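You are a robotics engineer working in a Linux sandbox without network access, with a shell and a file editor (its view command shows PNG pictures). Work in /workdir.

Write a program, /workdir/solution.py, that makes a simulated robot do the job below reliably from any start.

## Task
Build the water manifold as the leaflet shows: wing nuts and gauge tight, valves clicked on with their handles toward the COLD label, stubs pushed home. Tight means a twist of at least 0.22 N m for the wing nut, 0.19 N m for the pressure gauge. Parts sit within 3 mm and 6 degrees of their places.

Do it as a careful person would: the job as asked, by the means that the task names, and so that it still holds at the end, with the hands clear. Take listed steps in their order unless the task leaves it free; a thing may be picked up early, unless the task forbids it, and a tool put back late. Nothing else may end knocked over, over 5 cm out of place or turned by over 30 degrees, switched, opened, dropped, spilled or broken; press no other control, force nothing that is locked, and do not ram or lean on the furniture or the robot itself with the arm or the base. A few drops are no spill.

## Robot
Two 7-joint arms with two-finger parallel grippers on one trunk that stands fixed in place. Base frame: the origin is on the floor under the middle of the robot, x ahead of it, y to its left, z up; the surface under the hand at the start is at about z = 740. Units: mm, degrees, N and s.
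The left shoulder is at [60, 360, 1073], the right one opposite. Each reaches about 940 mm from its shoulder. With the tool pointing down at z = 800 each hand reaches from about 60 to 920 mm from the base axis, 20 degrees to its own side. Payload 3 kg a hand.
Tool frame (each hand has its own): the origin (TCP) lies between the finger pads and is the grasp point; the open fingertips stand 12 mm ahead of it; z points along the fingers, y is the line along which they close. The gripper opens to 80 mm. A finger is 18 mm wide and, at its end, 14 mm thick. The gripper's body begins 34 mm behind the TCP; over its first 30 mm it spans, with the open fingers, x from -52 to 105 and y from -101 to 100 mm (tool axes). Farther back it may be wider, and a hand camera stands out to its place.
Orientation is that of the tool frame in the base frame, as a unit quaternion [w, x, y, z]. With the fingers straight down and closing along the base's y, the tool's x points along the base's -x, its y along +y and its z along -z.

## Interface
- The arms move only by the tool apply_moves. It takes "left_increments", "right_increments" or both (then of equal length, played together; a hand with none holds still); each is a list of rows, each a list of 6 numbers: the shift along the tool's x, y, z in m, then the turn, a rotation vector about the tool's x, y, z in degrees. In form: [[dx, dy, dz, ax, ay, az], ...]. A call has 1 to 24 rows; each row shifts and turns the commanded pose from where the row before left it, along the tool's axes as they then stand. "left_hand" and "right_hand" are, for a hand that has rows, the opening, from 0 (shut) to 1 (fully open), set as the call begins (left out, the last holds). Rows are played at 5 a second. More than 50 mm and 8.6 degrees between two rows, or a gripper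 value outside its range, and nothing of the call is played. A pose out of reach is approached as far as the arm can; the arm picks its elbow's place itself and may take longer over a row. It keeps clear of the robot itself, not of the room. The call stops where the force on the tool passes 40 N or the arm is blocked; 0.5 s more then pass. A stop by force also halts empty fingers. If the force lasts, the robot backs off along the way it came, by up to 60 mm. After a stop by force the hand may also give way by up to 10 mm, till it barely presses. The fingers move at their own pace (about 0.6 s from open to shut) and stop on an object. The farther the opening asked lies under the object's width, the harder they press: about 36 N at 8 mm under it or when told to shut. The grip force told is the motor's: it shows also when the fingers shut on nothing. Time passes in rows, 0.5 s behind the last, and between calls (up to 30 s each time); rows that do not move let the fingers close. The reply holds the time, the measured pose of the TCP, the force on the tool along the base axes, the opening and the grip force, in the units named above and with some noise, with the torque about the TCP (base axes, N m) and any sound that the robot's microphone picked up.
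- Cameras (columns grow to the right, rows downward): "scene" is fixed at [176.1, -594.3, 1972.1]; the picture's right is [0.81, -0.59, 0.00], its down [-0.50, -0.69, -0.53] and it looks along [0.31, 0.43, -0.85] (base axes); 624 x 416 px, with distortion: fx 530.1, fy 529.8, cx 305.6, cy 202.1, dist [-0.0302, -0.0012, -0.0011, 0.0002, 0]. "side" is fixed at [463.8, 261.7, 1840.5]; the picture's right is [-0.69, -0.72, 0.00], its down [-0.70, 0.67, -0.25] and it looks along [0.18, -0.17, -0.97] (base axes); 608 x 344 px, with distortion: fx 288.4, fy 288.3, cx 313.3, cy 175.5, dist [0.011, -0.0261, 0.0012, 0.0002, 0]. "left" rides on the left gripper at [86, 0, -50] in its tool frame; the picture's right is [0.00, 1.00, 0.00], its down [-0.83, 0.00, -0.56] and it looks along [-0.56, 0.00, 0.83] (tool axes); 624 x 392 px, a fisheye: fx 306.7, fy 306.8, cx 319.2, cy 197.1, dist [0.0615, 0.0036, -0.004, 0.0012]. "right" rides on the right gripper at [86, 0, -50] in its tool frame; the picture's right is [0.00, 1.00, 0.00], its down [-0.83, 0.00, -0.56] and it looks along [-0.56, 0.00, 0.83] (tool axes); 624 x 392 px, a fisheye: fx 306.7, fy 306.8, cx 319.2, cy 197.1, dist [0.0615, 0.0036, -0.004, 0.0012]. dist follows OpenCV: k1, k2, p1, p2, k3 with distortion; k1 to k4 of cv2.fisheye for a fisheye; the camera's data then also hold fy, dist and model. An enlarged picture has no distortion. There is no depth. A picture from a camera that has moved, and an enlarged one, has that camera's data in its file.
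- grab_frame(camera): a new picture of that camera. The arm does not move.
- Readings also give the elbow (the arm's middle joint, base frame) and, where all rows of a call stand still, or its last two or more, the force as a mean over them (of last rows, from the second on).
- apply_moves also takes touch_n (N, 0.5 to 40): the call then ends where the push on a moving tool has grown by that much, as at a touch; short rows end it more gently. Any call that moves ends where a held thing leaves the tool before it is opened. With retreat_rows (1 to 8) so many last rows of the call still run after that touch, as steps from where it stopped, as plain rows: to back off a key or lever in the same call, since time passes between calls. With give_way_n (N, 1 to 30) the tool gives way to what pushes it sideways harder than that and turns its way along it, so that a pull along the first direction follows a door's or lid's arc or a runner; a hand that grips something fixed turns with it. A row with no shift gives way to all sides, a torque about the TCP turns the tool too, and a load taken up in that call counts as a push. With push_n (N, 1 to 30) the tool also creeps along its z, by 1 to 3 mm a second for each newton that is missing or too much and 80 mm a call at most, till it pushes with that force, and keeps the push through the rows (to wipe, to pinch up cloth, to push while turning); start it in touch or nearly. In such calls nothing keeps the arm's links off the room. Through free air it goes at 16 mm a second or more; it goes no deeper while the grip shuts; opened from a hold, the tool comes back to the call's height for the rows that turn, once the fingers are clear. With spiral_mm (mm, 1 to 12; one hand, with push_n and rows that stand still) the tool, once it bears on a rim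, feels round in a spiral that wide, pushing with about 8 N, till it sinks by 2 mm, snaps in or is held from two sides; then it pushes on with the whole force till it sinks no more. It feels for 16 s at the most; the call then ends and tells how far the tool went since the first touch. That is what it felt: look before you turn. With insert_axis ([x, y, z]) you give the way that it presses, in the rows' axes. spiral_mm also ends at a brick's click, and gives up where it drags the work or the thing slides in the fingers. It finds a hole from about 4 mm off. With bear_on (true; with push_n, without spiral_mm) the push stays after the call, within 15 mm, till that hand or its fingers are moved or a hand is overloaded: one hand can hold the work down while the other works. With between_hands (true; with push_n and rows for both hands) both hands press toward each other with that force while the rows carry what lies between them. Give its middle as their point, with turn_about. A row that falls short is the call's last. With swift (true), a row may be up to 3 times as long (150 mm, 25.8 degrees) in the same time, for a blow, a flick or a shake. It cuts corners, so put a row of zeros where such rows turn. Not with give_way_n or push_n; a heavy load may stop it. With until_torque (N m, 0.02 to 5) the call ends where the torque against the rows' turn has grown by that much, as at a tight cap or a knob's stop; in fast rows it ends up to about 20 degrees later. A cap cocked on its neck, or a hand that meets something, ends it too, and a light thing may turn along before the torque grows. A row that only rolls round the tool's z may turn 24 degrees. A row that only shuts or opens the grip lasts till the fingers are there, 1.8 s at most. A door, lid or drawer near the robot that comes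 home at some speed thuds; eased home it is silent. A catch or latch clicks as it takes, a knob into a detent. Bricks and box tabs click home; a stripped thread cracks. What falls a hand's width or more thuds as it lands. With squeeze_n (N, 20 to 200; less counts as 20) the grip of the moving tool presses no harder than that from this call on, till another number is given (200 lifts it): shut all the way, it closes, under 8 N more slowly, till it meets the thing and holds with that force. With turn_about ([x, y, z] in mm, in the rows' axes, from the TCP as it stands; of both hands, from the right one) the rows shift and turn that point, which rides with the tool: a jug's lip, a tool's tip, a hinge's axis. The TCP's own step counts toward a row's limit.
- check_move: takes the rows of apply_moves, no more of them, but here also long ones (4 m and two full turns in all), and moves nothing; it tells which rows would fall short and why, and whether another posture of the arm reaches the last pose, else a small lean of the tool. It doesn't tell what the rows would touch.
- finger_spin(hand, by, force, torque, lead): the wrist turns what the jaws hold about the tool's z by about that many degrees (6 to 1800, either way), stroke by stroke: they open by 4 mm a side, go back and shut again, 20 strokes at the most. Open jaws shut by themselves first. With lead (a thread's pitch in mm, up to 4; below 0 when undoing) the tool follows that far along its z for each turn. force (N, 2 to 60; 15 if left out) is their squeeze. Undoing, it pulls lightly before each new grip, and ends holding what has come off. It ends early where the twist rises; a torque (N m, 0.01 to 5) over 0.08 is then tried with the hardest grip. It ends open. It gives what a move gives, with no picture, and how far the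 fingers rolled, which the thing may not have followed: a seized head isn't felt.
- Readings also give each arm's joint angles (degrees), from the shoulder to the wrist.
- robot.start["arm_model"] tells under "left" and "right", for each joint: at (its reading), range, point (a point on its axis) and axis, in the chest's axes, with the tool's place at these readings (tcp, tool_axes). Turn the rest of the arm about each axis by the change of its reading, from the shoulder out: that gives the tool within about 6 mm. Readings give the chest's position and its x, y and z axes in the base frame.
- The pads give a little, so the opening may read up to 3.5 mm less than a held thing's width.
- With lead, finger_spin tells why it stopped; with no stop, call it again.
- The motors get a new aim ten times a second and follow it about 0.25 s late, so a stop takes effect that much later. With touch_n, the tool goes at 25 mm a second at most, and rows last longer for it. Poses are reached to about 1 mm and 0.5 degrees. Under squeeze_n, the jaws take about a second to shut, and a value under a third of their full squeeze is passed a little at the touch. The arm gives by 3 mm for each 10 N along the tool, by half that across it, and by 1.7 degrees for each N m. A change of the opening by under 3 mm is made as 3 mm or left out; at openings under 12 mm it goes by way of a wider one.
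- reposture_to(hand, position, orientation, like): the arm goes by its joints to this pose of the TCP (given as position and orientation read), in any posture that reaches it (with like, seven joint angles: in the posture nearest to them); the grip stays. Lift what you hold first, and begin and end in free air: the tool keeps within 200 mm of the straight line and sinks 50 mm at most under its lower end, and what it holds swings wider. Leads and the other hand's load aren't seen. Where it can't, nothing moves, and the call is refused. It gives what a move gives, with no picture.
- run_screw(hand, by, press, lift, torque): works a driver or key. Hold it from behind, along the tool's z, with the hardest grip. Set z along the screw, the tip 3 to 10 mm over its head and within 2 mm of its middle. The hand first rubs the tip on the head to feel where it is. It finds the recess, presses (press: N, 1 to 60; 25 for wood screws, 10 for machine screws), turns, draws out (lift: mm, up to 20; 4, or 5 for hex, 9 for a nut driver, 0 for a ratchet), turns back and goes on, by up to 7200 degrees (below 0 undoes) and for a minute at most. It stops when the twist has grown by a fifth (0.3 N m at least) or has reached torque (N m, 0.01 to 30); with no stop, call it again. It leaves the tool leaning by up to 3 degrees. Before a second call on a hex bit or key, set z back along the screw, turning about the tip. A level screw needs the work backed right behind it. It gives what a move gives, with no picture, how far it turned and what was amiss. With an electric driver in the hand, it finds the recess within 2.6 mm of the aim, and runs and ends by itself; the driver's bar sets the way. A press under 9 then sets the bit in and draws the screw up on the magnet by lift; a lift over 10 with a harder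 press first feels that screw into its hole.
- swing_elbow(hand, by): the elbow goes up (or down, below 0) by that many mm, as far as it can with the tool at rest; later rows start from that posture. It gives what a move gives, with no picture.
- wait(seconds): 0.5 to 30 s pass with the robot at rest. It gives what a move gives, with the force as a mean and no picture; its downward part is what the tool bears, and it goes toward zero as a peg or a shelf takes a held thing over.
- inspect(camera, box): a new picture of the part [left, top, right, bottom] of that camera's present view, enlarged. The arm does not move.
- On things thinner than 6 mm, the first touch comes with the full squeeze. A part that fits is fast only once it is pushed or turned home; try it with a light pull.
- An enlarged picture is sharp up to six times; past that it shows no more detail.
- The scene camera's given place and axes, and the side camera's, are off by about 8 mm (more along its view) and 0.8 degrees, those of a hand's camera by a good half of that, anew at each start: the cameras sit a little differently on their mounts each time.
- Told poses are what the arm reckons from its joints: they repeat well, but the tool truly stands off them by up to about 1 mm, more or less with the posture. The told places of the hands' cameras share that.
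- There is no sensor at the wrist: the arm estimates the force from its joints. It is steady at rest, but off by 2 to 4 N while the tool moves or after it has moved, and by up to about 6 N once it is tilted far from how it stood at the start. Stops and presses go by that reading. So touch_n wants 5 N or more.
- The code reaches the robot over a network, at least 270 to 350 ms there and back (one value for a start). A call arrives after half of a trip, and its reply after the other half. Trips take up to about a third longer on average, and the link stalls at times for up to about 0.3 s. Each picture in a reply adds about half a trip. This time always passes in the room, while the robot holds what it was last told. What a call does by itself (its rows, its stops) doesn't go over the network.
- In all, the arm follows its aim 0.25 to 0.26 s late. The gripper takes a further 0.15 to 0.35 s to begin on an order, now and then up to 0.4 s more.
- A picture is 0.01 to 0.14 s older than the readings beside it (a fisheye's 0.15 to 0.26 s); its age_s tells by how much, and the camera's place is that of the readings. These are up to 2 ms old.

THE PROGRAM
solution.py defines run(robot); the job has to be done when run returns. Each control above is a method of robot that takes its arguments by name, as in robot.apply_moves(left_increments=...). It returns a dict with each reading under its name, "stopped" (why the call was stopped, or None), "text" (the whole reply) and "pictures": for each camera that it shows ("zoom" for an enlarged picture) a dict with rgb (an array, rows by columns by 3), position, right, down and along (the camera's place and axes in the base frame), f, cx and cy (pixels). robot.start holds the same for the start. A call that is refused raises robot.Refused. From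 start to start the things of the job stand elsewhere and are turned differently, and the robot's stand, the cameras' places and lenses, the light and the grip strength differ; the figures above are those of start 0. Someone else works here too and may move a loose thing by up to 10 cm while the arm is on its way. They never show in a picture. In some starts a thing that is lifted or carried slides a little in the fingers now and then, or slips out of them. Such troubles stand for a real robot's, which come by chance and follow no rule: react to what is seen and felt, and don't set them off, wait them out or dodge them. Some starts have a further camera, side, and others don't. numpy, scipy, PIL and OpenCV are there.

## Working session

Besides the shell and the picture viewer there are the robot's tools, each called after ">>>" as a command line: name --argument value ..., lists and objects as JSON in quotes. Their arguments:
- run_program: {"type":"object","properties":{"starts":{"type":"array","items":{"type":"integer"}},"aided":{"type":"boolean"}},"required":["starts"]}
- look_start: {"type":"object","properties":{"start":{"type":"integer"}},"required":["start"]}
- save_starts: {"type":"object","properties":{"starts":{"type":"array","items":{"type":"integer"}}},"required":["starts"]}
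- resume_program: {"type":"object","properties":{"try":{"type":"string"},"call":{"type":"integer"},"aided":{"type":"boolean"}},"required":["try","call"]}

Start 0 reads:
t: 0.0
left_position: [500.5, 177.0, 1075.3]
left_orientation: [0.0, 0.001, 1.0, 0.0]
left_wrist_force: [0.0, 0.0, 0.0]
left_ft_torque: [0.0, 0.0, 0.0]
left_opening: 80.0
left_finger_force: 0.0
left_joint angles: [16.0, -12.2, 6.2, 131.6, 1.5, 60.6, 21.3]
left_elbow: [70.0, 348.2, 1399.0]
right_position: [547.0, -273.4, 1014.6]
right_orientation: [0.0, 0.001, 1.0, 0.0]
right_wrist_force: [0.0, 0.0, 0.0]
right_ft_torque: [0.0, 0.0, 0.0]
right_opening: 80.0
right_finger_force: 0.1
right_joint angles: [5.8, -5.1, 4.3, 133.4, 0.5, 51.6, 9.8]
right_elbow: [113.0, -348.1, 1395.2]
chest position: [0.2, 0.1, 1073.0]
chest axes: [[1.0, -0.0004, 0.0], [0.0004, 1.0, 0.0], [0.0, 0.0, 1.0]]
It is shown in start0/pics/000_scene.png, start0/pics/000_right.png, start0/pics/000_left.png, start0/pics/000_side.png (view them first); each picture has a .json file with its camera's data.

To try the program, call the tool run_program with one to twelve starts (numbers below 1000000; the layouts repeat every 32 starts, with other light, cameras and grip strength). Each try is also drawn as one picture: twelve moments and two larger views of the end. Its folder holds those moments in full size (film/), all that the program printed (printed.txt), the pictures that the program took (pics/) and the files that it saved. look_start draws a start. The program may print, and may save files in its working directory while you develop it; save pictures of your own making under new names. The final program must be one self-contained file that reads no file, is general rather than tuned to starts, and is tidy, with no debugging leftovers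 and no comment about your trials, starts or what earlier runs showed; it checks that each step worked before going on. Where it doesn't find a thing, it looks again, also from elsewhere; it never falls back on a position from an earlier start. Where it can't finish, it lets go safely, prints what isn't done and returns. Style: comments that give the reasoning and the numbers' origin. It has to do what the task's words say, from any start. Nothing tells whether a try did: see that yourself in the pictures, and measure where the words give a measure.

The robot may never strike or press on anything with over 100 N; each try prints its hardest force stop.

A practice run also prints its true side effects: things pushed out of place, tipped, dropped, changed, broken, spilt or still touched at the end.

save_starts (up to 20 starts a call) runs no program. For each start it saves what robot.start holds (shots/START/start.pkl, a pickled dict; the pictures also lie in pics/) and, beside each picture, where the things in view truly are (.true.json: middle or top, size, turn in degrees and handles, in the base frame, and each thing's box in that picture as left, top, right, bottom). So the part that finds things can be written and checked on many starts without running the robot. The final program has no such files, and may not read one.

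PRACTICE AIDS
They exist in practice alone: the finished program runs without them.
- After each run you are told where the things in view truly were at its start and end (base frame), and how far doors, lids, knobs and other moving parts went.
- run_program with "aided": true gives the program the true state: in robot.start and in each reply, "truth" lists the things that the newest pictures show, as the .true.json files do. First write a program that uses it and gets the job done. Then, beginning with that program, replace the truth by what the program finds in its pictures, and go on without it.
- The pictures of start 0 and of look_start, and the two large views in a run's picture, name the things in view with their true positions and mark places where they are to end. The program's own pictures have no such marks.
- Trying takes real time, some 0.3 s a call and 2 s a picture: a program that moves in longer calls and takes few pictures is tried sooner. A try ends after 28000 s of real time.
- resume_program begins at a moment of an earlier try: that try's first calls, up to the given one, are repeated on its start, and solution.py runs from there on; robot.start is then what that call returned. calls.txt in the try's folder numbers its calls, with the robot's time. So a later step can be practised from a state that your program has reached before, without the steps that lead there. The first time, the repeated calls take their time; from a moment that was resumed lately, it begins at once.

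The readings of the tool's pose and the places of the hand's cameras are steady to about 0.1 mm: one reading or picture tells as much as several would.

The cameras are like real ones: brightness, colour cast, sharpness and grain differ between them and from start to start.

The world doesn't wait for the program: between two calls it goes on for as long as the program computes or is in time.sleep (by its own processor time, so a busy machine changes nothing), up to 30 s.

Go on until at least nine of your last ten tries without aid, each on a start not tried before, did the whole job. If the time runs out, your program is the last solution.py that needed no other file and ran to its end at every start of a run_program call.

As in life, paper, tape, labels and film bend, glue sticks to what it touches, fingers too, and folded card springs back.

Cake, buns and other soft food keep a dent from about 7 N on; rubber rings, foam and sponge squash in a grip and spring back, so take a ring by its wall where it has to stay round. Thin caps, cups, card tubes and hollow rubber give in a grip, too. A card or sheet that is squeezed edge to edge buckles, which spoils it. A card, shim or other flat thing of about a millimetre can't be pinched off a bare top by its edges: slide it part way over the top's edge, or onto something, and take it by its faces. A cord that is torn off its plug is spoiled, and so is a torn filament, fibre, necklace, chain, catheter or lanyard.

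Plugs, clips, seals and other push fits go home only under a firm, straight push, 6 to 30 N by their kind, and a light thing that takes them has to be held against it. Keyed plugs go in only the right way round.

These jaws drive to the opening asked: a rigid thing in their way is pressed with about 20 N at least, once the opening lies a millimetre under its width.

```bash
cd /workdir; ls -laR . | head -60; for f in start0/pics/*.json; do echo $f; cat $f; echo; done; nproc; python3 -c "import cv2, numpy, scipy; print(cv2.__version__, numpy.__version__, scipy.__version__)"
```

```text
.:
total 16
drwxr-xr-x  4 agent agent 4096 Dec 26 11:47 .
drwxr-xr-x 22 root  root  4096 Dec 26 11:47 ..
drwxr-xr-x  2 agent agent 4096 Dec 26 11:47 pics
drwxr-xr-x  3 agent agent 4096 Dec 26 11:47 start0

./pics:
total 8
drwxr-xr-x 2 agent agent 4096 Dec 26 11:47 .
drwxr-xr-x 4 agent agent 4096 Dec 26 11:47 ..

./start0:
total 12
drwxr-xr-x 3 agent agent 4096 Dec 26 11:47 .
drwxr-xr-x 4 agent agent 4096 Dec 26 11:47 ..
drwxr-xr-x 2 agent agent 4096 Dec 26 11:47 pics

./start0/pics:
total 1396
drwxr-xr-x 2 agent agent   4096 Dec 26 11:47 .
drwxr-xr-x 3 agent agent   4096 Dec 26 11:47 ..
-rw-r--r-- 1 agent agent    266 Jan  1  1970 000_left.json
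-rw-r--r-- 1 agent agent 343122 Jan  1  1970 000_left.png
-rw-r--r-- 1 agent agent    271 Jan  1  1970 000_right.json
-rw-r--r-- 1 agent agent 351349 Jan  1  1970 000_right.png
-rw-r--r-- 1 agent agent    276 Jan  1  1970 000_scene.json
-rw-r--r-- 1 agent agent 400928 Jan  1  1970 000_scene.png
-rw-r--r-- 1 agent agent    274 Jan  1  1970 000_side.json
-rw-r--r-- 1 agent agent 306179 Jan  1  1970 000_side.png
start0/pics/000_left.json
{"position": [414.3, 177.6, 1126.0], "right": [0.0015, 1.0, 0.0], "down": [0.8261, -0.0014, 0.5635], "along": [0.5635, -0.0008, -0.8261], "f": 306.7, "cx": 319.2, "cy": 197.1, "fy": 306.8, "dist": [0.0615, 0.0036, -0.004, 0.0012], "model": "fisheye", "age_s": 0.251}
start0/pics/000_right.json
{"position": [460.3, -272.5, 1065.6], "right": [0.0012, 1.0, -0.0008], "down": [0.8259, -0.0006, 0.5638], "along": [0.5638, -0.0013, -0.8259], "f": 306.7, "cx": 319.2, "cy": 197.1, "fy": 306.8, "dist": [0.0615, 0.0036, -0.004, 0.0012], "model": "fisheye", "age_s": 0.187}
start0/pics/000_scene.json
{"position": [176.1, -594.3, 1972.1], "right": [0.8097, -0.5868, 0.0], "down": [-0.4972, -0.686, -0.5313], "along": [0.3118, 0.4302, -0.8472], "f": 530.1, "cx": 305.6, "cy": 202.1, "fy": 529.8, "dist": [-0.0302, -0.0012, -0.0011, 0.0002, 0], "model": "radial", "age_s": 0.059}
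start0/pics/000_side.json
{"position": [463.8, 261.7, 1840.5], "right": [-0.6899, -0.7239, 0.0], "down": [-0.7004, 0.6676, -0.2525], "along": [0.1827, -0.1742, -0.9676], "f": 288.4, "cx": 313.3, "cy": 175.5, "fy": 288.3, "dist": [0.011, -0.0261, 0.0012, 0.0002, 0], "model": "radial", "age_s": 0.084}
2
4.12.0 2.3.5 1.16.1
```

View /workdir/start0/pics/000_scene.png

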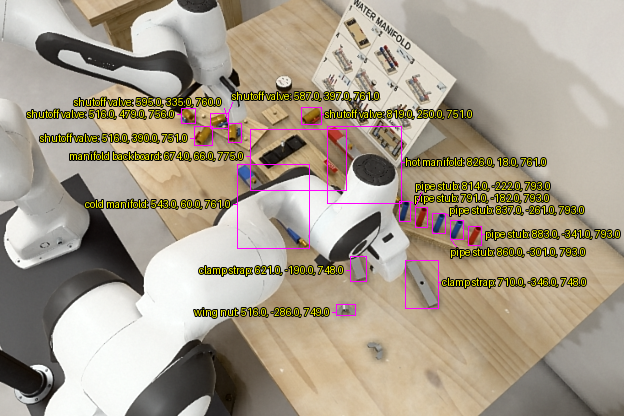

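View /workdir/start0/pics/000_right.png

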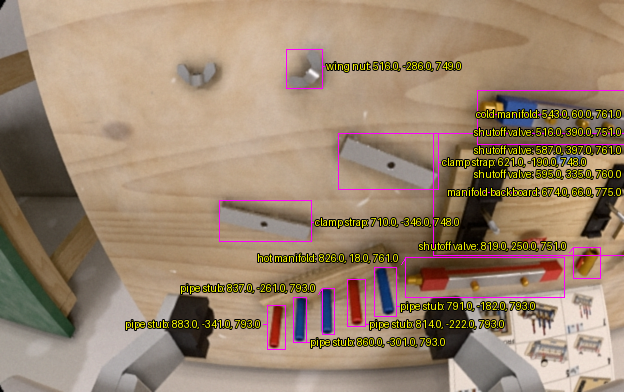

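View /workdir/start0/pics/000_left.png

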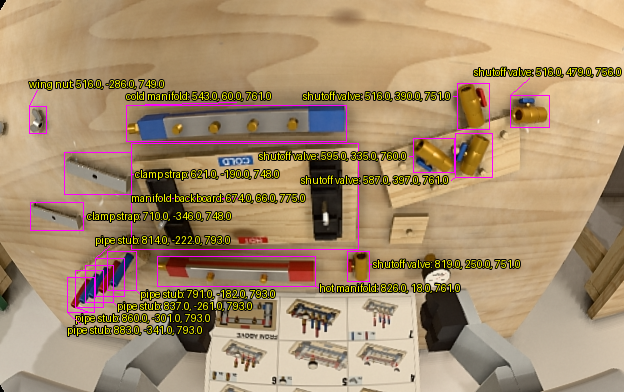

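View /workdir/start0/pics/000_side.png

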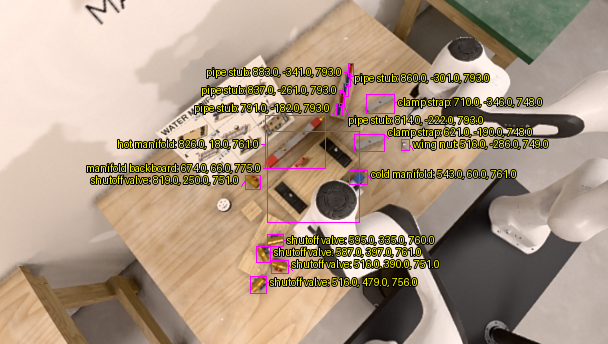

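>>> save_starts --starts '[0,1,2,3,4,5,6,7,8,9,10,11,12,13,14,15]'

```text
shots/0: start.pkl, pics/000_scene.true.json, pics/000_right.true.json, pics/000_left.true.json, pics/000_side.true.json
shots/1: start.pkl, pics/000_scene.true.json, pics/000_right.true.json, pics/000_left.true.json, pics/000_side.true.json
shots/2: start.pkl, pics/000_scene.true.json, pics/000_right.true.json, pics/000_left.true.json, pics/000_side.true.json
shots/3: start.pkl, pics/000_scene.true.json, pics/000_right.true.json, pics/000_left.true.json, pics/000_side.true.json
shots/4: start.pkl, pics/000_scene.true.json, pics/000_right.true.json, pics/000_left.true.json, pics/000_side.true.json
shots/5: start.pkl, pics/000_scene.true.json, pics/000_right.true.json, pics/000_left.true.json, pics/000_side.true.json
shots/6: start.pkl, pics/000_scene.true.json, pics/000_right.true.json, pics/000_left.true.json, pics/000_side.true.json
shots/7: start.pkl, pics/000_scene.true.json, pics/000_right.true.json, pics/000_left.true.json, pics/000_side.true.json
shots/8: start.pkl, pics/000_scene.true.json, pics/000_right.true.json, pics/000_left.true.json, pics/000_side.true.json
shots/9: start.pkl, pics/000_scene.true.json, pics/000_right.true.json, pics/000_left.true.json, pics/000_side.true.json
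shots/10: start.pkl, pics/000_scene.true.json, pics/000_right.true.json, pics/000_left.true.json, pics/000_side.true.json
shots/11: start.pkl, pics/000_scene.true.json, pics/000_right.true.json, pics/000_left.true.json, pics/000_side.true.json
shots/12: start.pkl, pics/000_scene.true.json, pics/000_right.true.json, pics/000_left.true.json, pics/000_side.true.json
shots/13: start.pkl, pics/000_scene.true.json, pics/000_right.true.json, pics/000_left.true.json, pics/000_side.true.json
shots/14: start.pkl, pics/000_scene.true.json, pics/000_right.true.json, pics/000_left.true.json, pics/000_side.true.json
shots/15: start.pkl, pics/000_scene.true.json, pics/000_right.true.json, pics/000_left.true.json, pics/000_side.true.json
```

>>> look_start --start 1

```text
t: 0.0
left_position: [538.8, 94.1, 1014.7]
left_orientation: [0.0, 0.0, 1.0, 0.0]
left_wrist_force: [0.0, 0.0, 0.0]
left_ft_torque: [0.0, 0.0, 0.0]
left_opening: 80.1
left_finger_force: 0.1
left_joint angles: [21.7, 3.5, 7.4, 122.9, -0.6, 53.6, 29.5]
left_elbow: [150.0, 313.0, 1383.0]
right_position: [412.8, -320.2, 1073.1]
right_orientation: [0.0, 0.0, 1.0, 0.0]
right_wrist_force: [0.0, 0.0, 0.0]
right_ft_torque: [0.0, 0.0, 0.0]
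right_opening: 80.1
right_finger_force: 0.1
right_joint angles: [1.5, -35.0, 4.6, 151.7, 2.9, 63.2, 3.9]
right_elbow: [-54.0, -356.0, 1379.1]
chest position: [-0.1, -0.0, 1073.1]
chest axes: [[1.0, -0.0004, 0.0], [0.0004, 1.0, 0.0], [0.0, 0.0, 1.0]]
pictures: runs/002_start1/pics/000_scene.png, runs/002_start1/pics/000_right.png, runs/002_start1/pics/000_left.png, runs/002_start1/pics/000_side.png
```

```bash
cd /workdir; ls shots/0/pics; for c in scene left right side; do echo $c; cat shots/0/pics/000_$c.true.json; echo; done; python3 -c "
import pickle
d=pickle.load(open('shots/0/start.pkl','rb'))
for k,v in d.items():
    if k!='pictures': print(k,v)
for k,v in d['pictures'].items(): print(k,{a:(b if a!='rgb' else b.shape) for a,b in v.items()})
"
```

```text
000_left.json
000_left.png
000_left.true.json
000_right.json
000_right.png
000_right.true.json
000_scene.json
000_scene.png
000_scene.true.json
000_side.json
000_side.png
000_side.true.json
scene
{"time_s": 0.0, "things": [{"name": "manifold backboard", "centre": [674.0, 66.0, 775.0], "size": [340.0, 170.0, 71.0], "yaw": -88.0, "tilt": 0, "foot_top_z": [740.0, 811.0], "box": [250, 129, 346, 190]}, {"name": "cold manifold", "centre": [543.0, 60.0, 761.0], "size": [304.0, 28.0, 42.0], "yaw": -89.0, "tilt": 0, "foot_top_z": [740.0, 782.0], "box": [237, 164, 309, 248]}, {"name": "pipe stub", "centre": [791.0, -182.0, 793.0], "size": [16.0, 16.0, 90.0], "yaw": -60.0, "tilt": 0, "foot_top_z": [748.0, 838.0], "box": [399, 201, 410, 221]}, {"name": "pipe stub", "centre": [837.0, -261.0, 793.0], "size": [16.0, 16.0, 90.0], "yaw": -60.0, "tilt": 0, "foot_top_z": [748.0, 838.0], "box": [432, 213, 445, 233]}, {"name": "pipe stub", "centre": [860.0, -301.0, 793.0], "size": [16.0, 16.0, 90.0], "yaw": -60.0, "tilt": 0, "foot_top_z":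 [748.0, 838.0], "box": [450, 220, 463, 239]}, {"name": "hot manifold", "centre": [826.0, 18.0, 761.0], "size": [304.0, 28.0, 42.0], "yaw": -90.0, "tilt": 0, "foot_top_z": [740.0, 782.0], "box": [327, 126, 401, 203]}, {"name": "pipe stub", "centre": [814.0, -222.0, 793.0], "size": [16.0, 16.0, 90.0], "yaw": -60.0, "tilt": 0, "foot_top_z": [748.0, 838.0], "box": [415, 207, 427, 227]}, {"name": "pipe stub", "centre": [883.0, -341.0, 793.0], "size": [16.0, 16.0, 90.0], "yaw": -60.0, "tilt": 0, "foot_top_z": [748.0, 838.0], "box": [468, 226, 481, 245]}, {"name": "clamp strap", "centre": [710.0, -346.0, 748.0], "size": [24.0, 122.0, 16.0], "yaw": -15.0, "tilt": 0, "foot_top_z": [740.0, 756.0], "box": [405, 260, 438, 308]}, {"name": "clamp strap", "centre": [621.0, -190.0, 748.0], "size": [24.0, 122.0, 16.0], "yaw": 159.0, "tilt": 0, "foot_top_z": [740.0, 756.0], "box": [350, 256, 366, 281]}, {"name": "shutoff valve", "centre": [516.0, 479.0, 756.0], "size": [25.0, 37.0, 56.0], "yaw": 155.0, "tilt": 106, "foot_top_z": [729.0, 783.0], "box": [181, 108, 195, 123]}, {"name": "shutoff valve", "centre": [595.0, 335.0, 760.0], "size": [25.0, 37.0, 56.0], "yaw": -38.0, "tilt": 92, "foot_top_z": [742.0, 779.0], "box": [228, 123, 241, 142]}, {"name": "shutoff valve", "centre": [587.0, 397.0, 761.0], "size": [25.0, 37.0, 56.0], "yaw": -108.0, "tilt": 91, "foot_top_z": [743.0, 778.0], "box": [210, 113, 228, 128]}, {"name": "shutoff valve", "centre": [819.0, 250.0, 751.0], "size": [25.0, 37.0, 56.0], "yaw": -90.0, "tilt": 92, "foot_top_z": [732.0, 769.0], "box": [301, 107, 321, 124]}, {"name": "shutoff valve", "centre": [516.0, 390.0, 751.0], "size": [25.0, 37.0, 56.0], "yaw": 115.0, "tilt": 92, "foot_top_z": [732.0, 769.0], "box": [194, 126, 212, 145]}, {"name": "wing nut", "centre": [516.0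, -286.0, 749.0], "size": [44.0, 17.0, 22.0], "yaw": -37.0, "tilt": 90, "foot_top_z": [740.0, 757.0], "box": [336, 304, 355, 315]}]}
left
{"time_s": 0.0, "things": [{"name": "manifold backboard", "centre": [674.0, 66.0, 775.0], "size": [340.0, 170.0, 71.0], "yaw": -88.0, "tilt": 0, "foot_top_z": [740.0, 811.0], "box": [131, 143, 358, 249]}, {"name": "cold manifold", "centre": [543.0, 60.0, 761.0], "size": [304.0, 28.0, 42.0], "yaw": -89.0, "tilt": 0, "foot_top_z": [740.0, 782.0], "box": [126, 105, 346, 141]}, {"name": "pipe stub", "centre": [791.0, -182.0, 793.0], "size": [16.0, 16.0, 90.0], "yaw": -60.0, "tilt": 0, "foot_top_z": [748.0, 838.0], "box": [107, 251, 136, 290]}, {"name": "pipe stub", "centre": [837.0, -261.0, 793.0], "size": [16.0, 16.0, 90.0], "yaw": -60.0, "tilt": 0, "foot_top_z": [748.0, 838.0], "box": [85, 265, 113, 302]}, {"name": "pipe stub", "centre": [860.0, -301.0, 793.0], "size": [16.0, 16.0, 90.0], "yaw": -60.0, "tilt": 0, "foot_top_z": [748.0, 838.0], "box": [75, 270, 103, 307]}, {"name": "hot manifold", "centre": [826.0, 18.0, 761.0], "size": [304.0, 28.0, 42.0], "yaw": -90.0, "tilt": 0, "foot_top_z": [740.0, 782.0], "box": [157, 256, 315, 286]}, {"name": "pipe stub", "centre": [814.0, -222.0, 793.0], "size": [16.0, 16.0, 90.0], "yaw": -60.0, "tilt": 0, "foot_top_z": [748.0, 838.0], "box": [95, 258, 124, 296]}, {"name": "pipe stub", "centre": [883.0, -341.0, 793.0], "size": [16.0, 16.0, 90.0], "yaw": -60.0, "tilt": 0, "foot_top_z": [748.0, 838.0], "box": [67, 277, 94, 312]}, {"name": "clamp strap", "centre": [710.0, -346.0, 748.0], "size": [24.0, 122.0, 16.0], "yaw": -15.0, "tilt": 0, "foot_top_z": [740.0, 756.0], "box": [30, 202, 83, 230]}, {"name": "clamp strap", "centre": [621.0, -190.0, 748.0], "size": [24.0, 122.0, 16.0], "yaw": 159.0, "tilt":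 0, "foot_top_z": [740.0, 756.0], "box": [64, 152, 131, 194]}, {"name": "shutoff valve", "centre": [516.0, 479.0, 756.0], "size": [25.0, 37.0, 56.0], "yaw": 155.0, "tilt": 106, "foot_top_z": [729.0, 783.0], "box": [510, 95, 549, 127]}, {"name": "shutoff valve", "centre": [595.0, 335.0, 760.0], "size": [25.0, 37.0, 56.0], "yaw": -38.0, "tilt": 92, "foot_top_z": [742.0, 779.0], "box": [413, 138, 454, 172]}, {"name": "shutoff valve", "centre": [587.0, 397.0, 761.0], "size": [25.0, 37.0, 56.0], "yaw": -108.0, "tilt": 91, "foot_top_z": [743.0, 778.0], "box": [455, 133, 492, 177]}, {"name": "shutoff valve", "centre": [819.0, 250.0, 751.0], "size": [25.0, 37.0, 56.0], "yaw": -90.0, "tilt": 92, "foot_top_z": [732.0, 769.0], "box": [347, 251, 369, 281]}, {"name": "shutoff valve", "centre": [516.0, 390.0, 751.0], "size": [25.0, 37.0, 56.0], "yaw": 115.0, "tilt": 92, "foot_top_z": [732.0, 769.0], "box": [457, 83, 489, 129]}, {"name": "wing nut", "centre": [516.0, -286.0, 749.0], "size": [44.0, 17.0, 22.0], "yaw": -37.0, "tilt": 90, "foot_top_z": [740.0, 757.0], "box": [29, 106, 46, 133]}]}
right
{"time_s": 0.0, "things": [{"name": "manifold backboard", "centre": [674.0, 66.0, 775.0], "size": [340.0, 170.0, 71.0], "yaw": -88.0, "tilt": 0, "foot_top_z": [740.0, 811.0], "box": [433, 133, 642, 255]}, {"name": "cold manifold", "centre": [543.0, 60.0, 761.0], "size": [304.0, 28.0, 42.0], "yaw": -89.0, "tilt": 0, "foot_top_z": [740.0, 782.0], "box": [477, 90, 656, 144]}, {"name": "pipe stub", "centre": [791.0, -182.0, 793.0], "size": [16.0, 16.0, 90.0], "yaw": -60.0, "tilt": 0, "foot_top_z": [748.0, 838.0], "box": [374, 267, 396, 316]}, {"name": "pipe stub", "centre": [837.0, -261.0, 793.0], "size": [16.0, 16.0, 90.0], "yaw": -60.0, "tilt": 0, "foot_top_z": [748.0, 838.0], "box": [322, 288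, 334, 334]}, {"name": "pipe stub", "centre": [860.0, -301.0, 793.0], "size": [16.0, 16.0, 90.0], "yaw": -60.0, "tilt": 0, "foot_top_z": [748.0, 838.0], "box": [293, 297, 306, 342]}, {"name": "hot manifold", "centre": [826.0, 18.0, 761.0], "size": [304.0, 28.0, 42.0], "yaw": -90.0, "tilt": 0, "foot_top_z": [740.0, 782.0], "box": [405, 257, 564, 297]}, {"name": "pipe stub", "centre": [814.0, -222.0, 793.0], "size": [16.0, 16.0, 90.0], "yaw": -60.0, "tilt": 0, "foot_top_z": [748.0, 838.0], "box": [347, 279, 365, 326]}, {"name": "pipe stub", "centre": [883.0, -341.0, 793.0], "size": [16.0, 16.0, 90.0], "yaw": -60.0, "tilt": 0, "foot_top_z": [748.0, 838.0], "box": [267, 305, 285, 349]}, {"name": "clamp strap", "centre": [710.0, -346.0, 748.0], "size": [24.0, 122.0, 16.0], "yaw": -15.0, "tilt": 0, "foot_top_z": [740.0, 756.0], "box": [219, 200, 311, 241]}, {"name": "clamp strap", "centre": [621.0, -190.0, 748.0], "size": [24.0, 122.0, 16.0], "yaw": 159.0, "tilt": 0, "foot_top_z": [740.0, 756.0], "box": [338, 133, 438, 189]}, {"name": "shutoff valve", "centre": [516.0, 479.0, 756.0], "size": [25.0, 37.0, 56.0], "yaw": 155.0, "tilt": 106, "foot_top_z": [729.0, 783.0]}, {"name": "shutoff valve", "centre": [595.0, 335.0, 760.0], "size": [25.0, 37.0, 56.0], "yaw": -38.0, "tilt": 92, "foot_top_z": [742.0, 779.0], "box": [659, 148, 682, 180]}, {"name": "shutoff valve", "centre": [587.0, 397.0, 761.0], "size": [25.0, 37.0, 56.0], "yaw": -108.0, "tilt": 91, "foot_top_z": [743.0, 778.0], "box": [678, 147, 695, 183]}, {"name": "shutoff valve", "centre": [819.0, 250.0, 751.0], "size": [25.0, 37.0, 56.0], "yaw": -90.0, "tilt": 92, "foot_top_z": [732.0, 769.0], "box": [573, 247, 600, 278]}, {"name": "shutoff valve", "centre": [516.0, 390.0, 751.0], "size": [25.0, 37.0, 56.0], "yaw": 115.0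, "tilt": 92, "foot_top_z": [732.0, 769.0], "box": [686, 123, 693, 145]}, {"name": "wing nut", "centre": [516.0, -286.0, 749.0], "size": [44.0, 17.0, 22.0], "yaw": -37.0, "tilt": 90, "foot_top_z": [740.0, 757.0], "box": [286, 49, 322, 88]}]}
side
{"time_s": 0.0, "things": [{"name": "manifold backboard", "centre": [674.0, 66.0, 775.0], "size": [340.0, 170.0, 71.0], "yaw": -88.0, "tilt": 0, "foot_top_z": [740.0, 811.0], "box": [267, 131, 359, 222]}, {"name": "cold manifold", "centre": [543.0, 60.0, 761.0], "size": [304.0, 28.0, 42.0], "yaw": -89.0, "tilt": 0, "foot_top_z": [740.0, 782.0], "box": [349, 170, 367, 184]}, {"name": "pipe stub", "centre": [791.0, -182.0, 793.0], "size": [16.0, 16.0, 90.0], "yaw": -60.0, "tilt": 0, "foot_top_z": [748.0, 838.0], "box": [336, 103, 342, 115]}, {"name": "pipe stub", "centre": [837.0, -261.0, 793.0], "size": [16.0, 16.0, 90.0], "yaw": -60.0, "tilt": 0, "foot_top_z": [748.0, 838.0], "box": [343, 83, 348, 96]}, {"name": "pipe stub", "centre": [860.0, -301.0, 793.0], "size": [16.0, 16.0, 90.0], "yaw": -60.0, "tilt": 0, "foot_top_z": [748.0, 838.0], "box": [345, 73, 350, 86]}, {"name": "hot manifold", "centre": [826.0, 18.0, 761.0], "size": [304.0, 28.0, 42.0], "yaw": -90.0, "tilt": 0, "foot_top_z": [740.0, 782.0], "box": [265, 115, 325, 168]}, {"name": "pipe stub", "centre": [814.0, -222.0, 793.0], "size": [16.0, 16.0, 90.0], "yaw": -60.0, "tilt": 0, "foot_top_z": [748.0, 838.0], "box": [339, 92, 344, 106]}, {"name": "pipe stub", "centre": [883.0, -341.0, 793.0], "size": [16.0, 16.0, 90.0], "yaw": -60.0, "tilt": 0, "foot_top_z": [748.0, 838.0], "box": [348, 63, 353, 76]}, {"name": "clamp strap", "centre": [710.0, -346.0, 748.0], "size": [24.0, 122.0, 16.0], "yaw": -15.0, "tilt": 0, "foot_top_z": [740.0, 756.0], "box": [366, 94, 394, 113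]}, {"name": "clamp strap", "centre": [621.0, -190.0, 748.0], "size": [24.0, 122.0, 16.0], "yaw": 159.0, "tilt": 0, "foot_top_z": [740.0, 756.0], "box": [354, 134, 384, 151]}, {"name": "shutoff valve", "centre": [516.0, 479.0, 756.0], "size": [25.0, 37.0, 56.0], "yaw": 155.0, "tilt": 106, "foot_top_z": [729.0, 783.0], "box": [250, 276, 266, 293]}, {"name": "shutoff valve", "centre": [595.0, 335.0, 760.0], "size": [25.0, 37.0, 56.0], "yaw": -38.0, "tilt": 92, "foot_top_z": [742.0, 779.0], "box": [267, 234, 283, 246]}, {"name": "shutoff valve", "centre": [587.0, 397.0, 761.0], "size": [25.0, 37.0, 56.0], "yaw": -108.0, "tilt": 91, "foot_top_z": [743.0, 778.0], "box": [256, 246, 270, 262]}, {"name": "shutoff valve", "centre": [819.0, 250.0, 751.0], "size": [25.0, 37.0, 56.0], "yaw": -90.0, "tilt": 92, "foot_top_z": [732.0, 769.0], "box": [245, 175, 260, 189]}, {"name": "shutoff valve", "centre": [516.0, 390.0, 751.0], "size": [25.0, 37.0, 56.0], "yaw": 115.0, "tilt": 92, "foot_top_z": [732.0, 769.0], "box": [271, 260, 288, 273]}, {"name": "wing nut", "centre": [516.0, -286.0, 749.0], "size": [44.0, 17.0, 22.0], "yaw": -37.0, "tilt": 90, "foot_top_z": [740.0, 757.0], "box": [401, 139, 409, 150]}]}
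stopped None
text t: 0.0
left_position: [500.5, 177.0, 1075.3]
left_orientation: [0.0, 0.001, 1.0, 0.0]
left_wrist_force: [0.0, 0.0, 0.0]
left_ft_torque: [0.0, 0.0, 0.0]
left_opening: 80.0
left_finger_force: 0.0
left_joint angles: [16.0, -12.2, 6.2, 131.6, 1.5, 60.6, 21.3]
left_elbow: [70.0, 348.2, 1399.0]
right_position: [547.0, -273.4, 1014.6]
right_orientation: [0.0, 0.001, 1.0, 0.0]
right_wrist_force: [0.0, 0.0, 0.0]
right_ft_torque: [0.0, 0.0, 0.0]
right_opening: 80.0
right_finger_force: 0.1
right_joint angles: [5.8, -5.1, 4.3, 133.4, 0.5, 51.6, 9.8]
right_elbow: [113.0, -348.1, 1395.2]
chest position: [0.2, 0.1, 1073.0]
chest axes: [[1.0, -0.0004, 0.0], [0.0004, 1.0, 0.0], [0.0, 0.0, 1.0]]
t 0.0
left_position [500.5, 177.0, 1075.3]
left_orientation [0.0, 0.001, 1.0, 0.0]
left_wrist_force [0.0, 0.0, 0.0]
left_ft_torque [0.0, 0.0, 0.0]
left_opening 80.0
left_finger_force 0.0
left_joint angles [16.0, -12.2, 6.2, 131.6, 1.5, 60.6, 21.3]
left_elbow [70.0, 348.2, 1399.0]
right_position [547.0, -273.4, 1014.6]
right_orientation [0.0, 0.001, 1.0, 0.0]
right_wrist_force [0.0, 0.0, 0.0]
right_ft_torque [0.0, 0.0, 0.0]
right_opening 80.0
right_finger_force 0.1
right_joint angles [5.8, -5.1, 4.3, 133.4, 0.5, 51.6, 9.8]
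right_elbow [113.0, -348.1, 1395.2]
chest position [0.2, 0.1, 1073.0]
chest axes [[1.0, -0.0004, 0.0], [0.0004, 1.0, 0.0], [0.0, 0.0, 1.0]]
arm_model {'left': {'at': [16.0, -12.22, 6.23, 131.63, 1.49, 60.56, 21.29], 'range': [[-164.0, 164.0], [-99.0, 99.0], [-164.0, 164.0], [6.0, 174.0], [-164.0, 164.0], [-33.0, 179.0], [-209.0, 119.0]], 'point': [[60.0, 360.0, 0.0], [60.0, 360.0, 0.0], [-4.3, 378.4, 308.8], [70.3, 347.7, 326.2], [418.7, 209.3, 209.1], [418.7, 209.3, 209.1], [500.6, 177.3, 102.1]], 'axis': [[0.0, 0.0, -1.0], [0.2756, 0.9613, 0.0], [0.2035, -0.0583, -0.9773], [0.376, 0.9264, 0.023], [-0.8109, 0.3169, 0.4919], [0.3642, 0.9313, 0.0004], [0.0003, -0.0005, 1.0]], 'slides': [False, False, False, False, False, False, False], 'tcp': [500.6, 177.3, 2.1], 'tool_axes': [[-1.0, 0.0011, 0.0003], [0.0011, 1.0, 0.0005], [-0.0003, 0.0005, -1.0]]}, 'right': {'at': [5.76, -5.11, 4.31, 133.44, 0.49, 51.64, 9.8], 'range': [[-164.0, 164.0], [-99.0, 99.0], [-164.0, 164.0], [6.0, 174.0], [-164.0, 164.0], [-33.0, 179.0], [-209.0, 119.0]], 'point': [[60.0, -360.0, 0.0], [60.0, -360.0, 0.0], [32.0, -362.8, 314.7], [112.9, -348.4, 322.1], [460.1, -288.1, 148.6], [460.1, -288.1, 148.6], [546.8, -273.2, 41.6]], 'axis': [[0.0, 0.0, 1.0], [-0.1003, 0.995, 0.0], [-0.0886, -0.0089, 0.996], [-0.1745, 0.9846, -0.0067], [0.773, 0.1328, -0.6203], [-0.1692, 0.9856, 0.0], [0.0003, 0.0001, -1.0]], 'slides': [False, False, False, False, False, False, False], 'tcp': [546.9, -273.2, -58.4], 'tool_axes': [[-1.0, 0.001, -0.0003], [0.001, 1.0, 0.0001], [0.0003, 0.0001, -1.0]]}}
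scene {'position': array([ 176.1, -594.3, 1972.1]), 'right': array([ 0.8097, -0.5868,  0.    ]), 'down': array([-0.4972, -0.686 , -0.5313]), 'along': array([ 0.3118,  0.4302, -0.8472]), 'f': 530.1, 'cx': 305.6, 'cy': 202.1, 'fy': 529.8, 'dist': array([-0.0302, -0.0012, -0.0011,  0.0002,  0.    ]), 'model': 'radial', 'age_s': 0.059, 'rgb': (416, 624, 3)}
right {'position': array([ 460.3, -272.5, 1065.6]), 'right': array([ 1.2e-03,  1.0e+00, -8.0e-04]), 'down': array([ 8.259e-01, -6.000e-04,  5.638e-01]), 'along': array([ 0.5638, -0.0013, -0.8259]), 'f': 306.7, 'cx': 319.2, 'cy': 197.1, 'fy': 306.8, 'dist': array([ 0.0615,  0.0036, -0.004 ,  0.0012]), 'model': 'fisheye', 'age_s': 0.187, 'rgb': (392, 624, 3)}
left {'position': array([ 414.3,  177.6, 1126. ]), 'right': array([0.0015, 1.    , 0.    ]), 'down': array([ 0.8261, -0.0014,  0.5635]), 'along': array([ 5.635e-01, -8.000e-04, -8.261e-01]), 'f': 306.7, 'cx': 319.2, 'cy': 197.1, 'fy': 306.8, 'dist': array([ 0.0615,  0.0036, -0.004 ,  0.0012]), 'model': 'fisheye', 'age_s': 0.251, 'rgb': (392, 624, 3)}
side {'position': array([ 463.8,  261.7, 1840.5]), 'right': array([-0.6899, -0.7239,  0.    ]), 'down': array([-0.7004,  0.6676, -0.2525]), 'along': array([ 0.1827, -0.1742, -0.9676]), 'f': 288.4, 'cx': 313.3, 'cy': 175.5, 'fy': 288.3, 'dist': array([ 0.011 , -0.0261,  0.0012,  0.0002,  0.    ]), 'model': 'radial', 'age_s': 0.084, 'rgb': (344, 608, 3)}
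```

View /workdir/runs/002_start1/pics/000_scene.png

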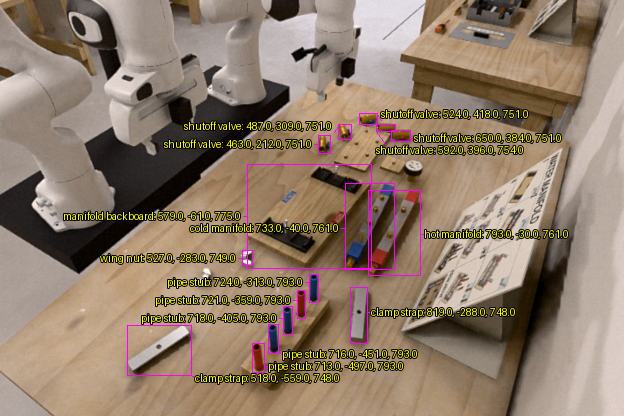

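View /workdir/runs/002_start1/pics/000_left.png

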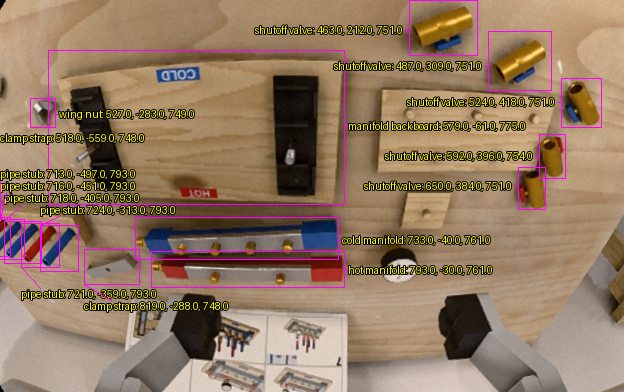

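>>> save_starts --starts '[16,17,18,19,20,21,22,23,24,25,26,27,28,29,30,31]'

```text
shots/16: start.pkl, pics/000_scene.true.json, pics/000_right.true.json, pics/000_left.true.json, pics/000_side.true.json
shots/17: start.pkl, pics/000_scene.true.json, pics/000_right.true.json, pics/000_left.true.json, pics/000_side.true.json
shots/18: start.pkl, pics/000_scene.true.json, pics/000_right.true.json, pics/000_left.true.json, pics/000_side.true.json
shots/19: start.pkl, pics/000_scene.true.json, pics/000_right.true.json, pics/000_left.true.json, pics/000_side.true.json
shots/20: start.pkl, pics/000_scene.true.json, pics/000_right.true.json, pics/000_left.true.json, pics/000_side.true.json
shots/21: start.pkl, pics/000_scene.true.json, pics/000_right.true.json, pics/000_left.true.json, pics/000_side.true.json
shots/22: start.pkl, pics/000_scene.true.json, pics/000_right.true.json, pics/000_left.true.json, pics/000_side.true.json
shots/23: start.pkl, pics/000_scene.true.json, pics/000_right.true.json, pics/000_left.true.json, pics/000_side.true.json
shots/24: start.pkl, pics/000_scene.true.json, pics/000_right.true.json, pics/000_left.true.json, pics/000_side.true.json
shots/25: start.pkl, pics/000_scene.true.json, pics/000_right.true.json, pics/000_left.true.json, pics/000_side.true.json
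shots/26: start.pkl, pics/000_scene.true.json, pics/000_right.true.json, pics/000_left.true.json, pics/000_side.true.json
shots/27: start.pkl, pics/000_scene.true.json, pics/000_right.true.json, pics/000_left.true.json, pics/000_side.true.json
shots/28: start.pkl, pics/000_scene.true.json, pics/000_right.true.json, pics/000_left.true.json, pics/000_side.true.json
shots/29: start.pkl, pics/000_scene.true.json, pics/000_right.true.json, pics/000_left.true.json, pics/000_side.true.json
shots/30: start.pkl, pics/000_scene.true.json, pics/000_right.true.json, pics/000_left.true.json, pics/000_side.true.json
shots/31: start.pkl, pics/000_scene.true.json, pics/000_right.true.json, pics/000_left.true.json, pics/000_side.true.json
```

```bash
cd /workdir; mkdir -p tools v; cat > tools/list.py <<'E'
import json,glob,sys,pickle
for s in map(int,sys.argv[1:]):
    seen={}
    for f in glob.glob(f'shots/{s}/pics/*.true.json'):
        for t in json.load(open(f))['things']:
            seen[(t['name'],tuple(t['centre']))]=t
    d=pickle.load(open(f'shots/{s}/start.pkl','rb'))
    print('== start',s,list(d['pictures']),d['left_position'],d['right_position'], d['pictures']['scene']['position'])
    for k in sorted(seen):
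        t=seen[k]; print('  ',t['name'],t['centre'],t['size'],t['yaw'],t['tilt'],t['foot_top_z'],{a:b for a,b in t.items() if a not in('name','centre','size','yaw','tilt','foot_top_z','box')} or '')
E
python3 tools/list.py 1 2 3 4 5 6
```

```text
== start 1 ['scene', 'right', 'left', 'side'] [538.8, 94.1, 1014.7] [412.8, -320.2, 1073.1] [ 975.8 -791.9 1521.5]
   clamp strap [518.0, -559.0, 748.0] [24.0, 122.0, 16.0] 162.0 0 [740.0, 756.0] 
   clamp strap [819.0, -288.0, 748.0] [24.0, 122.0, 16.0] 20.0 0 [740.0, 756.0] 
   cold manifold [733.0, -40.0, 761.0] [304.0, 28.0, 42.0] -85.0 0 [740.0, 782.0] 
   hot manifold [793.0, -30.0, 761.0] [304.0, 28.0, 42.0] -88.0 0 [740.0, 782.0] 
   manifold backboard [579.0, -61.0, 775.0] [340.0, 170.0, 71.0] -92.0 0 [740.0, 811.0] 
   pipe stub [713.0, -497.0, 793.0] [16.0, 16.0, 90.0] -93.0 0 [748.0, 838.0] 
   pipe stub [716.0, -451.0, 793.0] [16.0, 16.0, 90.0] -93.0 0 [748.0, 838.0] 
   pipe stub [718.0, -405.0, 793.0] [16.0, 16.0, 90.0] -93.0 0 [748.0, 838.0] 
   pipe stub [721.0, -359.0, 793.0] [16.0, 16.0, 90.0] -93.0 0 [748.0, 838.0] 
   pipe stub [724.0, -313.0, 793.0] [16.0, 16.0, 90.0] -93.0 0 [748.0, 838.0] 
   shutoff valve [463.0, 212.0, 751.0] [25.0, 37.0, 56.0] 21.0 92 [732.0, 769.0] 
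   shutoff valve [487.0, 309.0, 751.0] [25.0, 37.0, 56.0] 32.0 92 [732.0, 769.0] 
   shutoff valve [524.0, 418.0, 751.0] [25.0, 37.0, 56.0] -44.0 92 [732.0, 769.0] 
   shutoff valve [592.0, 396.0, 754.0] [25.0, 37.0, 56.0] 110.0 101 [730.0, 779.0] 
   shutoff valve [650.0, 384.0, 751.0] [25.0, 37.0, 56.0] -63.0 92 [732.0, 769.0] 
   wing nut [527.0, -283.0, 749.0] [44.0, 17.0, 22.0] 124.0 90 [740.0, 757.0] 
== start 2 ['scene', 'right', 'left', 'side'] [553.4, 226.9, 996.6] [615.8, -272.7, 1030.2] [ 138.3  753.3 1377.7]
   clamp strap [457.0, -113.0, 748.0] [24.0, 122.0, 16.0] 11.0 0 [740.0, 756.0] 
   clamp strap [817.0, -100.0, 748.0] [24.0, 122.0, 16.0] -38.0 0 [740.0, 756.0] 
   cold manifold [725.0, 210.0, 761.0] [304.0, 28.0, 42.0] -91.0 0 [740.0, 782.0] 
   hot manifold [841.0, 167.0, 761.0] [304.0, 28.0, 42.0] -86.0 0 [740.0, 782.0] 
   manifold backboard [593.0, 153.0, 775.0] [340.0, 170.0, 71.0] -93.0 0 [740.0, 811.0] 
   pipe stub [695.0, -262.0, 793.0] [16.0, 16.0, 90.0] -90.0 0 [748.0, 838.0] 
   pipe stub [695.0, -216.0, 793.0] [16.0, 16.0, 90.0] -90.0 0 [748.0, 838.0] 
   pipe stub [695.0, -170.0, 793.0] [16.0, 16.0, 90.0] -90.0 0 [748.0, 838.0] 
   pipe stub [695.0, -124.0, 793.0] [16.0, 16.0, 90.0] -90.0 0 [748.0, 838.0] 
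   pipe stub [695.0, -78.0, 793.0] [16.0, 16.0, 90.0] -90.0 0 [748.0, 838.0] 
   shutoff valve [445.0, 344.0, 751.0] [25.0, 37.0, 56.0] -42.0 92 [732.0, 769.0] 
   shutoff valve [481.0, 420.0, 751.0] [25.0, 37.0, 56.0] 100.0 92 [732.0, 769.0] 
   shutoff valve [597.0, 403.0, 761.0] [25.0, 37.0, 56.0] 55.0 91 [745.0, 777.0] 
   shutoff valve [735.0, 521.0, 751.0] [25.0, 37.0, 56.0] 86.0 92 [732.0, 769.0] 
   shutoff valve [750.0, 466.0, 751.0] [25.0, 37.0, 56.0] -112.0 92 [732.0, 769.0] 
   wing nut [570.0, -125.0, 749.0] [44.0, 17.0, 22.0] -140.0 90 [740.0, 757.0] 
== start 3 ['scene', 'right', 'left', 'side'] [531.4, 159.9, 993.5] [534.0, -309.2, 1048.5] [ 710.9 -654.  1637.8]
   clamp strap [588.0, -476.0, 748.0] [24.0, 122.0, 16.0] -76.0 0 [740.0, 756.0] 
   clamp strap [800.0, -296.0, 748.0] [24.0, 122.0, 16.0] 26.0 0 [740.0, 756.0] 
   cold manifold [693.0, 78.0, 761.0] [304.0, 28.0, 42.0] -92.0 0 [740.0, 782.0] 
   hot manifold [780.0, 14.0, 761.0] [304.0, 28.0, 42.0] -100.0 0 [740.0, 782.0] 
   manifold backboard [476.0, -1.0, 775.0] [340.0, 170.0, 71.0] -178.0 0 [740.0, 811.0] 
   pipe stub [683.0, -227.0, 793.0] [16.0, 16.0, 90.0] -86.0 0 [748.0, 838.0] 
   pipe stub [687.0, -272.0, 793.0] [16.0, 16.0, 90.0] -86.0 0 [748.0, 838.0] 
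   pipe stub [691.0, -318.0, 793.0] [16.0, 16.0, 90.0] -86.0 0 [748.0, 838.0] 
   pipe stub [694.0, -364.0, 793.0] [16.0, 16.0, 90.0] -86.0 0 [748.0, 838.0] 
   pipe stub [698.0, -410.0, 793.0] [16.0, 16.0, 90.0] -86.0 0 [748.0, 838.0] 
   shutoff valve [463.0, 194.0, 751.0] [25.0, 37.0, 56.0] -20.0 92 [732.0, 769.0] 
   shutoff valve [519.0, 536.0, 751.0] [25.0, 37.0, 56.0] -45.0 92 [732.0, 769.0] 
   shutoff valve [550.0, 207.0, 756.0] [25.0, 37.0, 56.0] -96.0 74 [730.0, 782.0] 
   shutoff valve [586.0, 429.0, 761.0] [25.0, 37.0, 56.0] -77.0 92 [742.0, 779.0] 
   shutoff valve [671.0, 482.0, 751.0] [25.0, 37.0, 56.0] 173.0 92 [732.0, 769.0] 
   wing nut [604.0, -196.0, 749.0] [44.0, 17.0, 22.0] -178.0 90 [740.0, 757.0] 
== start 4 ['scene', 'right', 'left', 'side'] [490.1, 168.1, 1013.4] [614.4, -236.8, 1087.6] [ 373.6  862.8 1603.2]
   clamp strap [387.0, -67.0, 748.0] [24.0, 122.0, 16.0] -162.0 0 [740.0, 756.0] 
   clamp strap [672.0, -367.0, 748.0] [24.0, 122.0, 16.0] -73.0 0 [740.0, 756.0] 
   cold manifold [789.0, 344.0, 761.0] [304.0, 28.0, 42.0] 93.0 0 [740.0, 782.0] 
   hot manifold [839.0, -49.0, 761.0] [304.0, 28.0, 42.0] -85.0 0 [740.0, 782.0] 
   manifold backboard [600.0, 150.0, 775.0] [340.0, 170.0, 71.0] -90.0 0 [740.0, 811.0] 
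   pipe stub [653.0, -69.0, 793.0] [16.0, 16.0, 90.0] -80.0 0 [748.0, 838.0] 
   pipe stub [661.0, -115.0, 793.0] [16.0, 16.0, 90.0] -80.0 0 [748.0, 838.0] 
   pipe stub [669.0, -160.0, 793.0] [16.0, 16.0, 90.0] -80.0 0 [748.0, 838.0] 
   pipe stub [677.0, -205.0, 793.0] [16.0, 16.0, 90.0] -80.0 0 [748.0, 838.0] 
   pipe stub [685.0, -251.0, 793.0] [16.0, 16.0, 90.0] -80.0 0 [748.0, 838.0] 
   shutoff valve [471.0, 634.0, 751.0] [25.0, 37.0, 56.0] 123.0 92 [732.0, 769.0] 
   shutoff valve [489.0, 493.0, 751.0] [25.0, 37.0, 56.0] 148.0 92 [732.0, 769.0] 
   shutoff valve [563.0, 601.0, 753.0] [25.0, 37.0, 56.0] 131.0 91 [738.0, 768.0] 
   shutoff valve [640.0, 363.0, 751.0] [25.0, 37.0, 56.0] -12.0 92 [732.0, 769.0] 
   shutoff valve [844.0, 368.0, 751.0] [25.0, 37.0, 56.0] -117.0 92 [732.0, 769.0] 
   wing nut [769.0, -74.0, 749.0] [44.0, 17.0, 22.0] -26.0 90 [740.0, 757.0] 
== start 5 ['scene', 'right', 'left', 'side'] [407.4, 50.4, 1062.3] [500.7, -290.8, 1089.2] [ 652.3  884.6 1934.1]
   clamp strap [501.0, -270.0, 748.0] [24.0, 122.0, 16.0] 63.0 0 [740.0, 756.0] 
   clamp strap [852.0, -475.0, 748.0] [24.0, 122.0, 16.0] -23.0 0 [740.0, 756.0] 
   cold manifold [751.0, -59.0, 761.0] [304.0, 28.0, 42.0] -90.0 0 [740.0, 782.0] 
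   hot manifold [799.0, 101.0, 761.0] [304.0, 28.0, 42.0] -89.0 0 [740.0, 782.0] 
   manifold backboard [616.0, -44.0, 775.0] [340.0, 170.0, 71.0] -91.0 0 [740.0, 811.0] 
   pipe stub [701.0, -444.0, 793.0] [16.0, 16.0, 90.0] -92.0 0 [748.0, 838.0] 
   pipe stub [703.0, -398.0, 793.0] [16.0, 16.0, 90.0] -92.0 0 [748.0, 838.0] 
   pipe stub [705.0, -352.0, 793.0] [16.0, 16.0, 90.0] -92.0 0 [748.0, 838.0] 
   pipe stub [707.0, -306.0, 793.0] [16.0, 16.0, 90.0] -92.0 0 [748.0, 838.0] 
   pipe stub [709.0, -260.0, 793.0] [16.0, 16.0, 90.0] -92.0 0 [748.0, 838.0] 
   shutoff valve [445.0, -12.0, 751.0] [25.0, 37.0, 56.0] 113.0 92 [732.0, 769.0] 
   shutoff valve [458.0, 42.0, 751.0] [25.0, 37.0, 56.0] 93.0 92 [732.0, 769.0] 
   shutoff valve [472.0, 276.0, 751.0] [25.0, 37.0, 56.0] 94.0 92 [732.0, 769.0] 
   shutoff valve [551.0, 441.0, 751.0] [25.0, 37.0, 56.0] 2.0 92 [732.0, 769.0] 
   shutoff valve [651.0, 356.0, 751.0] [25.0, 37.0, 56.0] -135.0 92 [732.0, 769.0] 
   wing nut [591.0, -508.0, 749.0] [44.0, 17.0, 22.0] -175.0 90 [740.0, 757.0] 
== start 6 ['scene', 'right', 'left', 'side'] [615.6, 115.8, 1079.2] [526.9, -354.8, 1000.9] [ 372.1  771.9 1481.9]
   clamp strap [486.0, -227.0, 748.0] [24.0, 122.0, 16.0] 172.0 0 [740.0, 756.0] 
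   clamp strap [506.0, -417.0, 748.0] [24.0, 122.0, 16.0] -87.0 0 [740.0, 756.0] 
   cold manifold [795.0, 4.0, 761.0] [304.0, 28.0, 42.0] -89.0 0 [740.0, 782.0] 
   hot manifold [866.0, -96.0, 761.0] [304.0, 28.0, 42.0] -98.0 0 [740.0, 782.0] 
   manifold backboard [646.0, -16.0, 775.0] [340.0, 170.0, 71.0] -95.0 0 [740.0, 811.0] 
   pipe stub [736.0, -455.0, 793.0] [16.0, 16.0, 90.0] -91.0 0 [748.0, 838.0] 
   pipe stub [737.0, -409.0, 793.0] [16.0, 16.0, 90.0] -91.0 0 [748.0, 838.0] 
   pipe stub [737.0, -363.0, 793.0] [16.0, 16.0, 90.0] -91.0 0 [748.0, 838.0] 
   pipe stub [738.0, -317.0, 793.0] [16.0, 16.0, 90.0] -91.0 0 [748.0, 838.0] 
   pipe stub [739.0, -271.0, 793.0] [16.0, 16.0, 90.0] -91.0 0 [748.0, 838.0] 
   shutoff valve [491.0, 16.0, 751.0] [25.0, 37.0, 56.0] 99.0 92 [732.0, 769.0] 
   shutoff valve [502.0, 355.0, 751.0] [25.0, 37.0, 56.0] -93.0 92 [732.0, 769.0] 
   shutoff valve [608.0, 434.0, 757.0] [25.0, 37.0, 56.0] 36.0 78 [739.0, 775.0] 
   shutoff valve [651.0, 202.0, 758.0] [25.0, 37.0, 56.0] -81.0 92 [735.0, 781.0] 
   shutoff valve [769.0, 398.0, 751.0] [25.0, 37.0, 56.0] 79.0 92 [732.0, 769.0] 
   wing nut [595.0, -237.0, 749.0] [44.0, 17.0, 22.0] -88.0 90 [740.0, 757.0] 
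```

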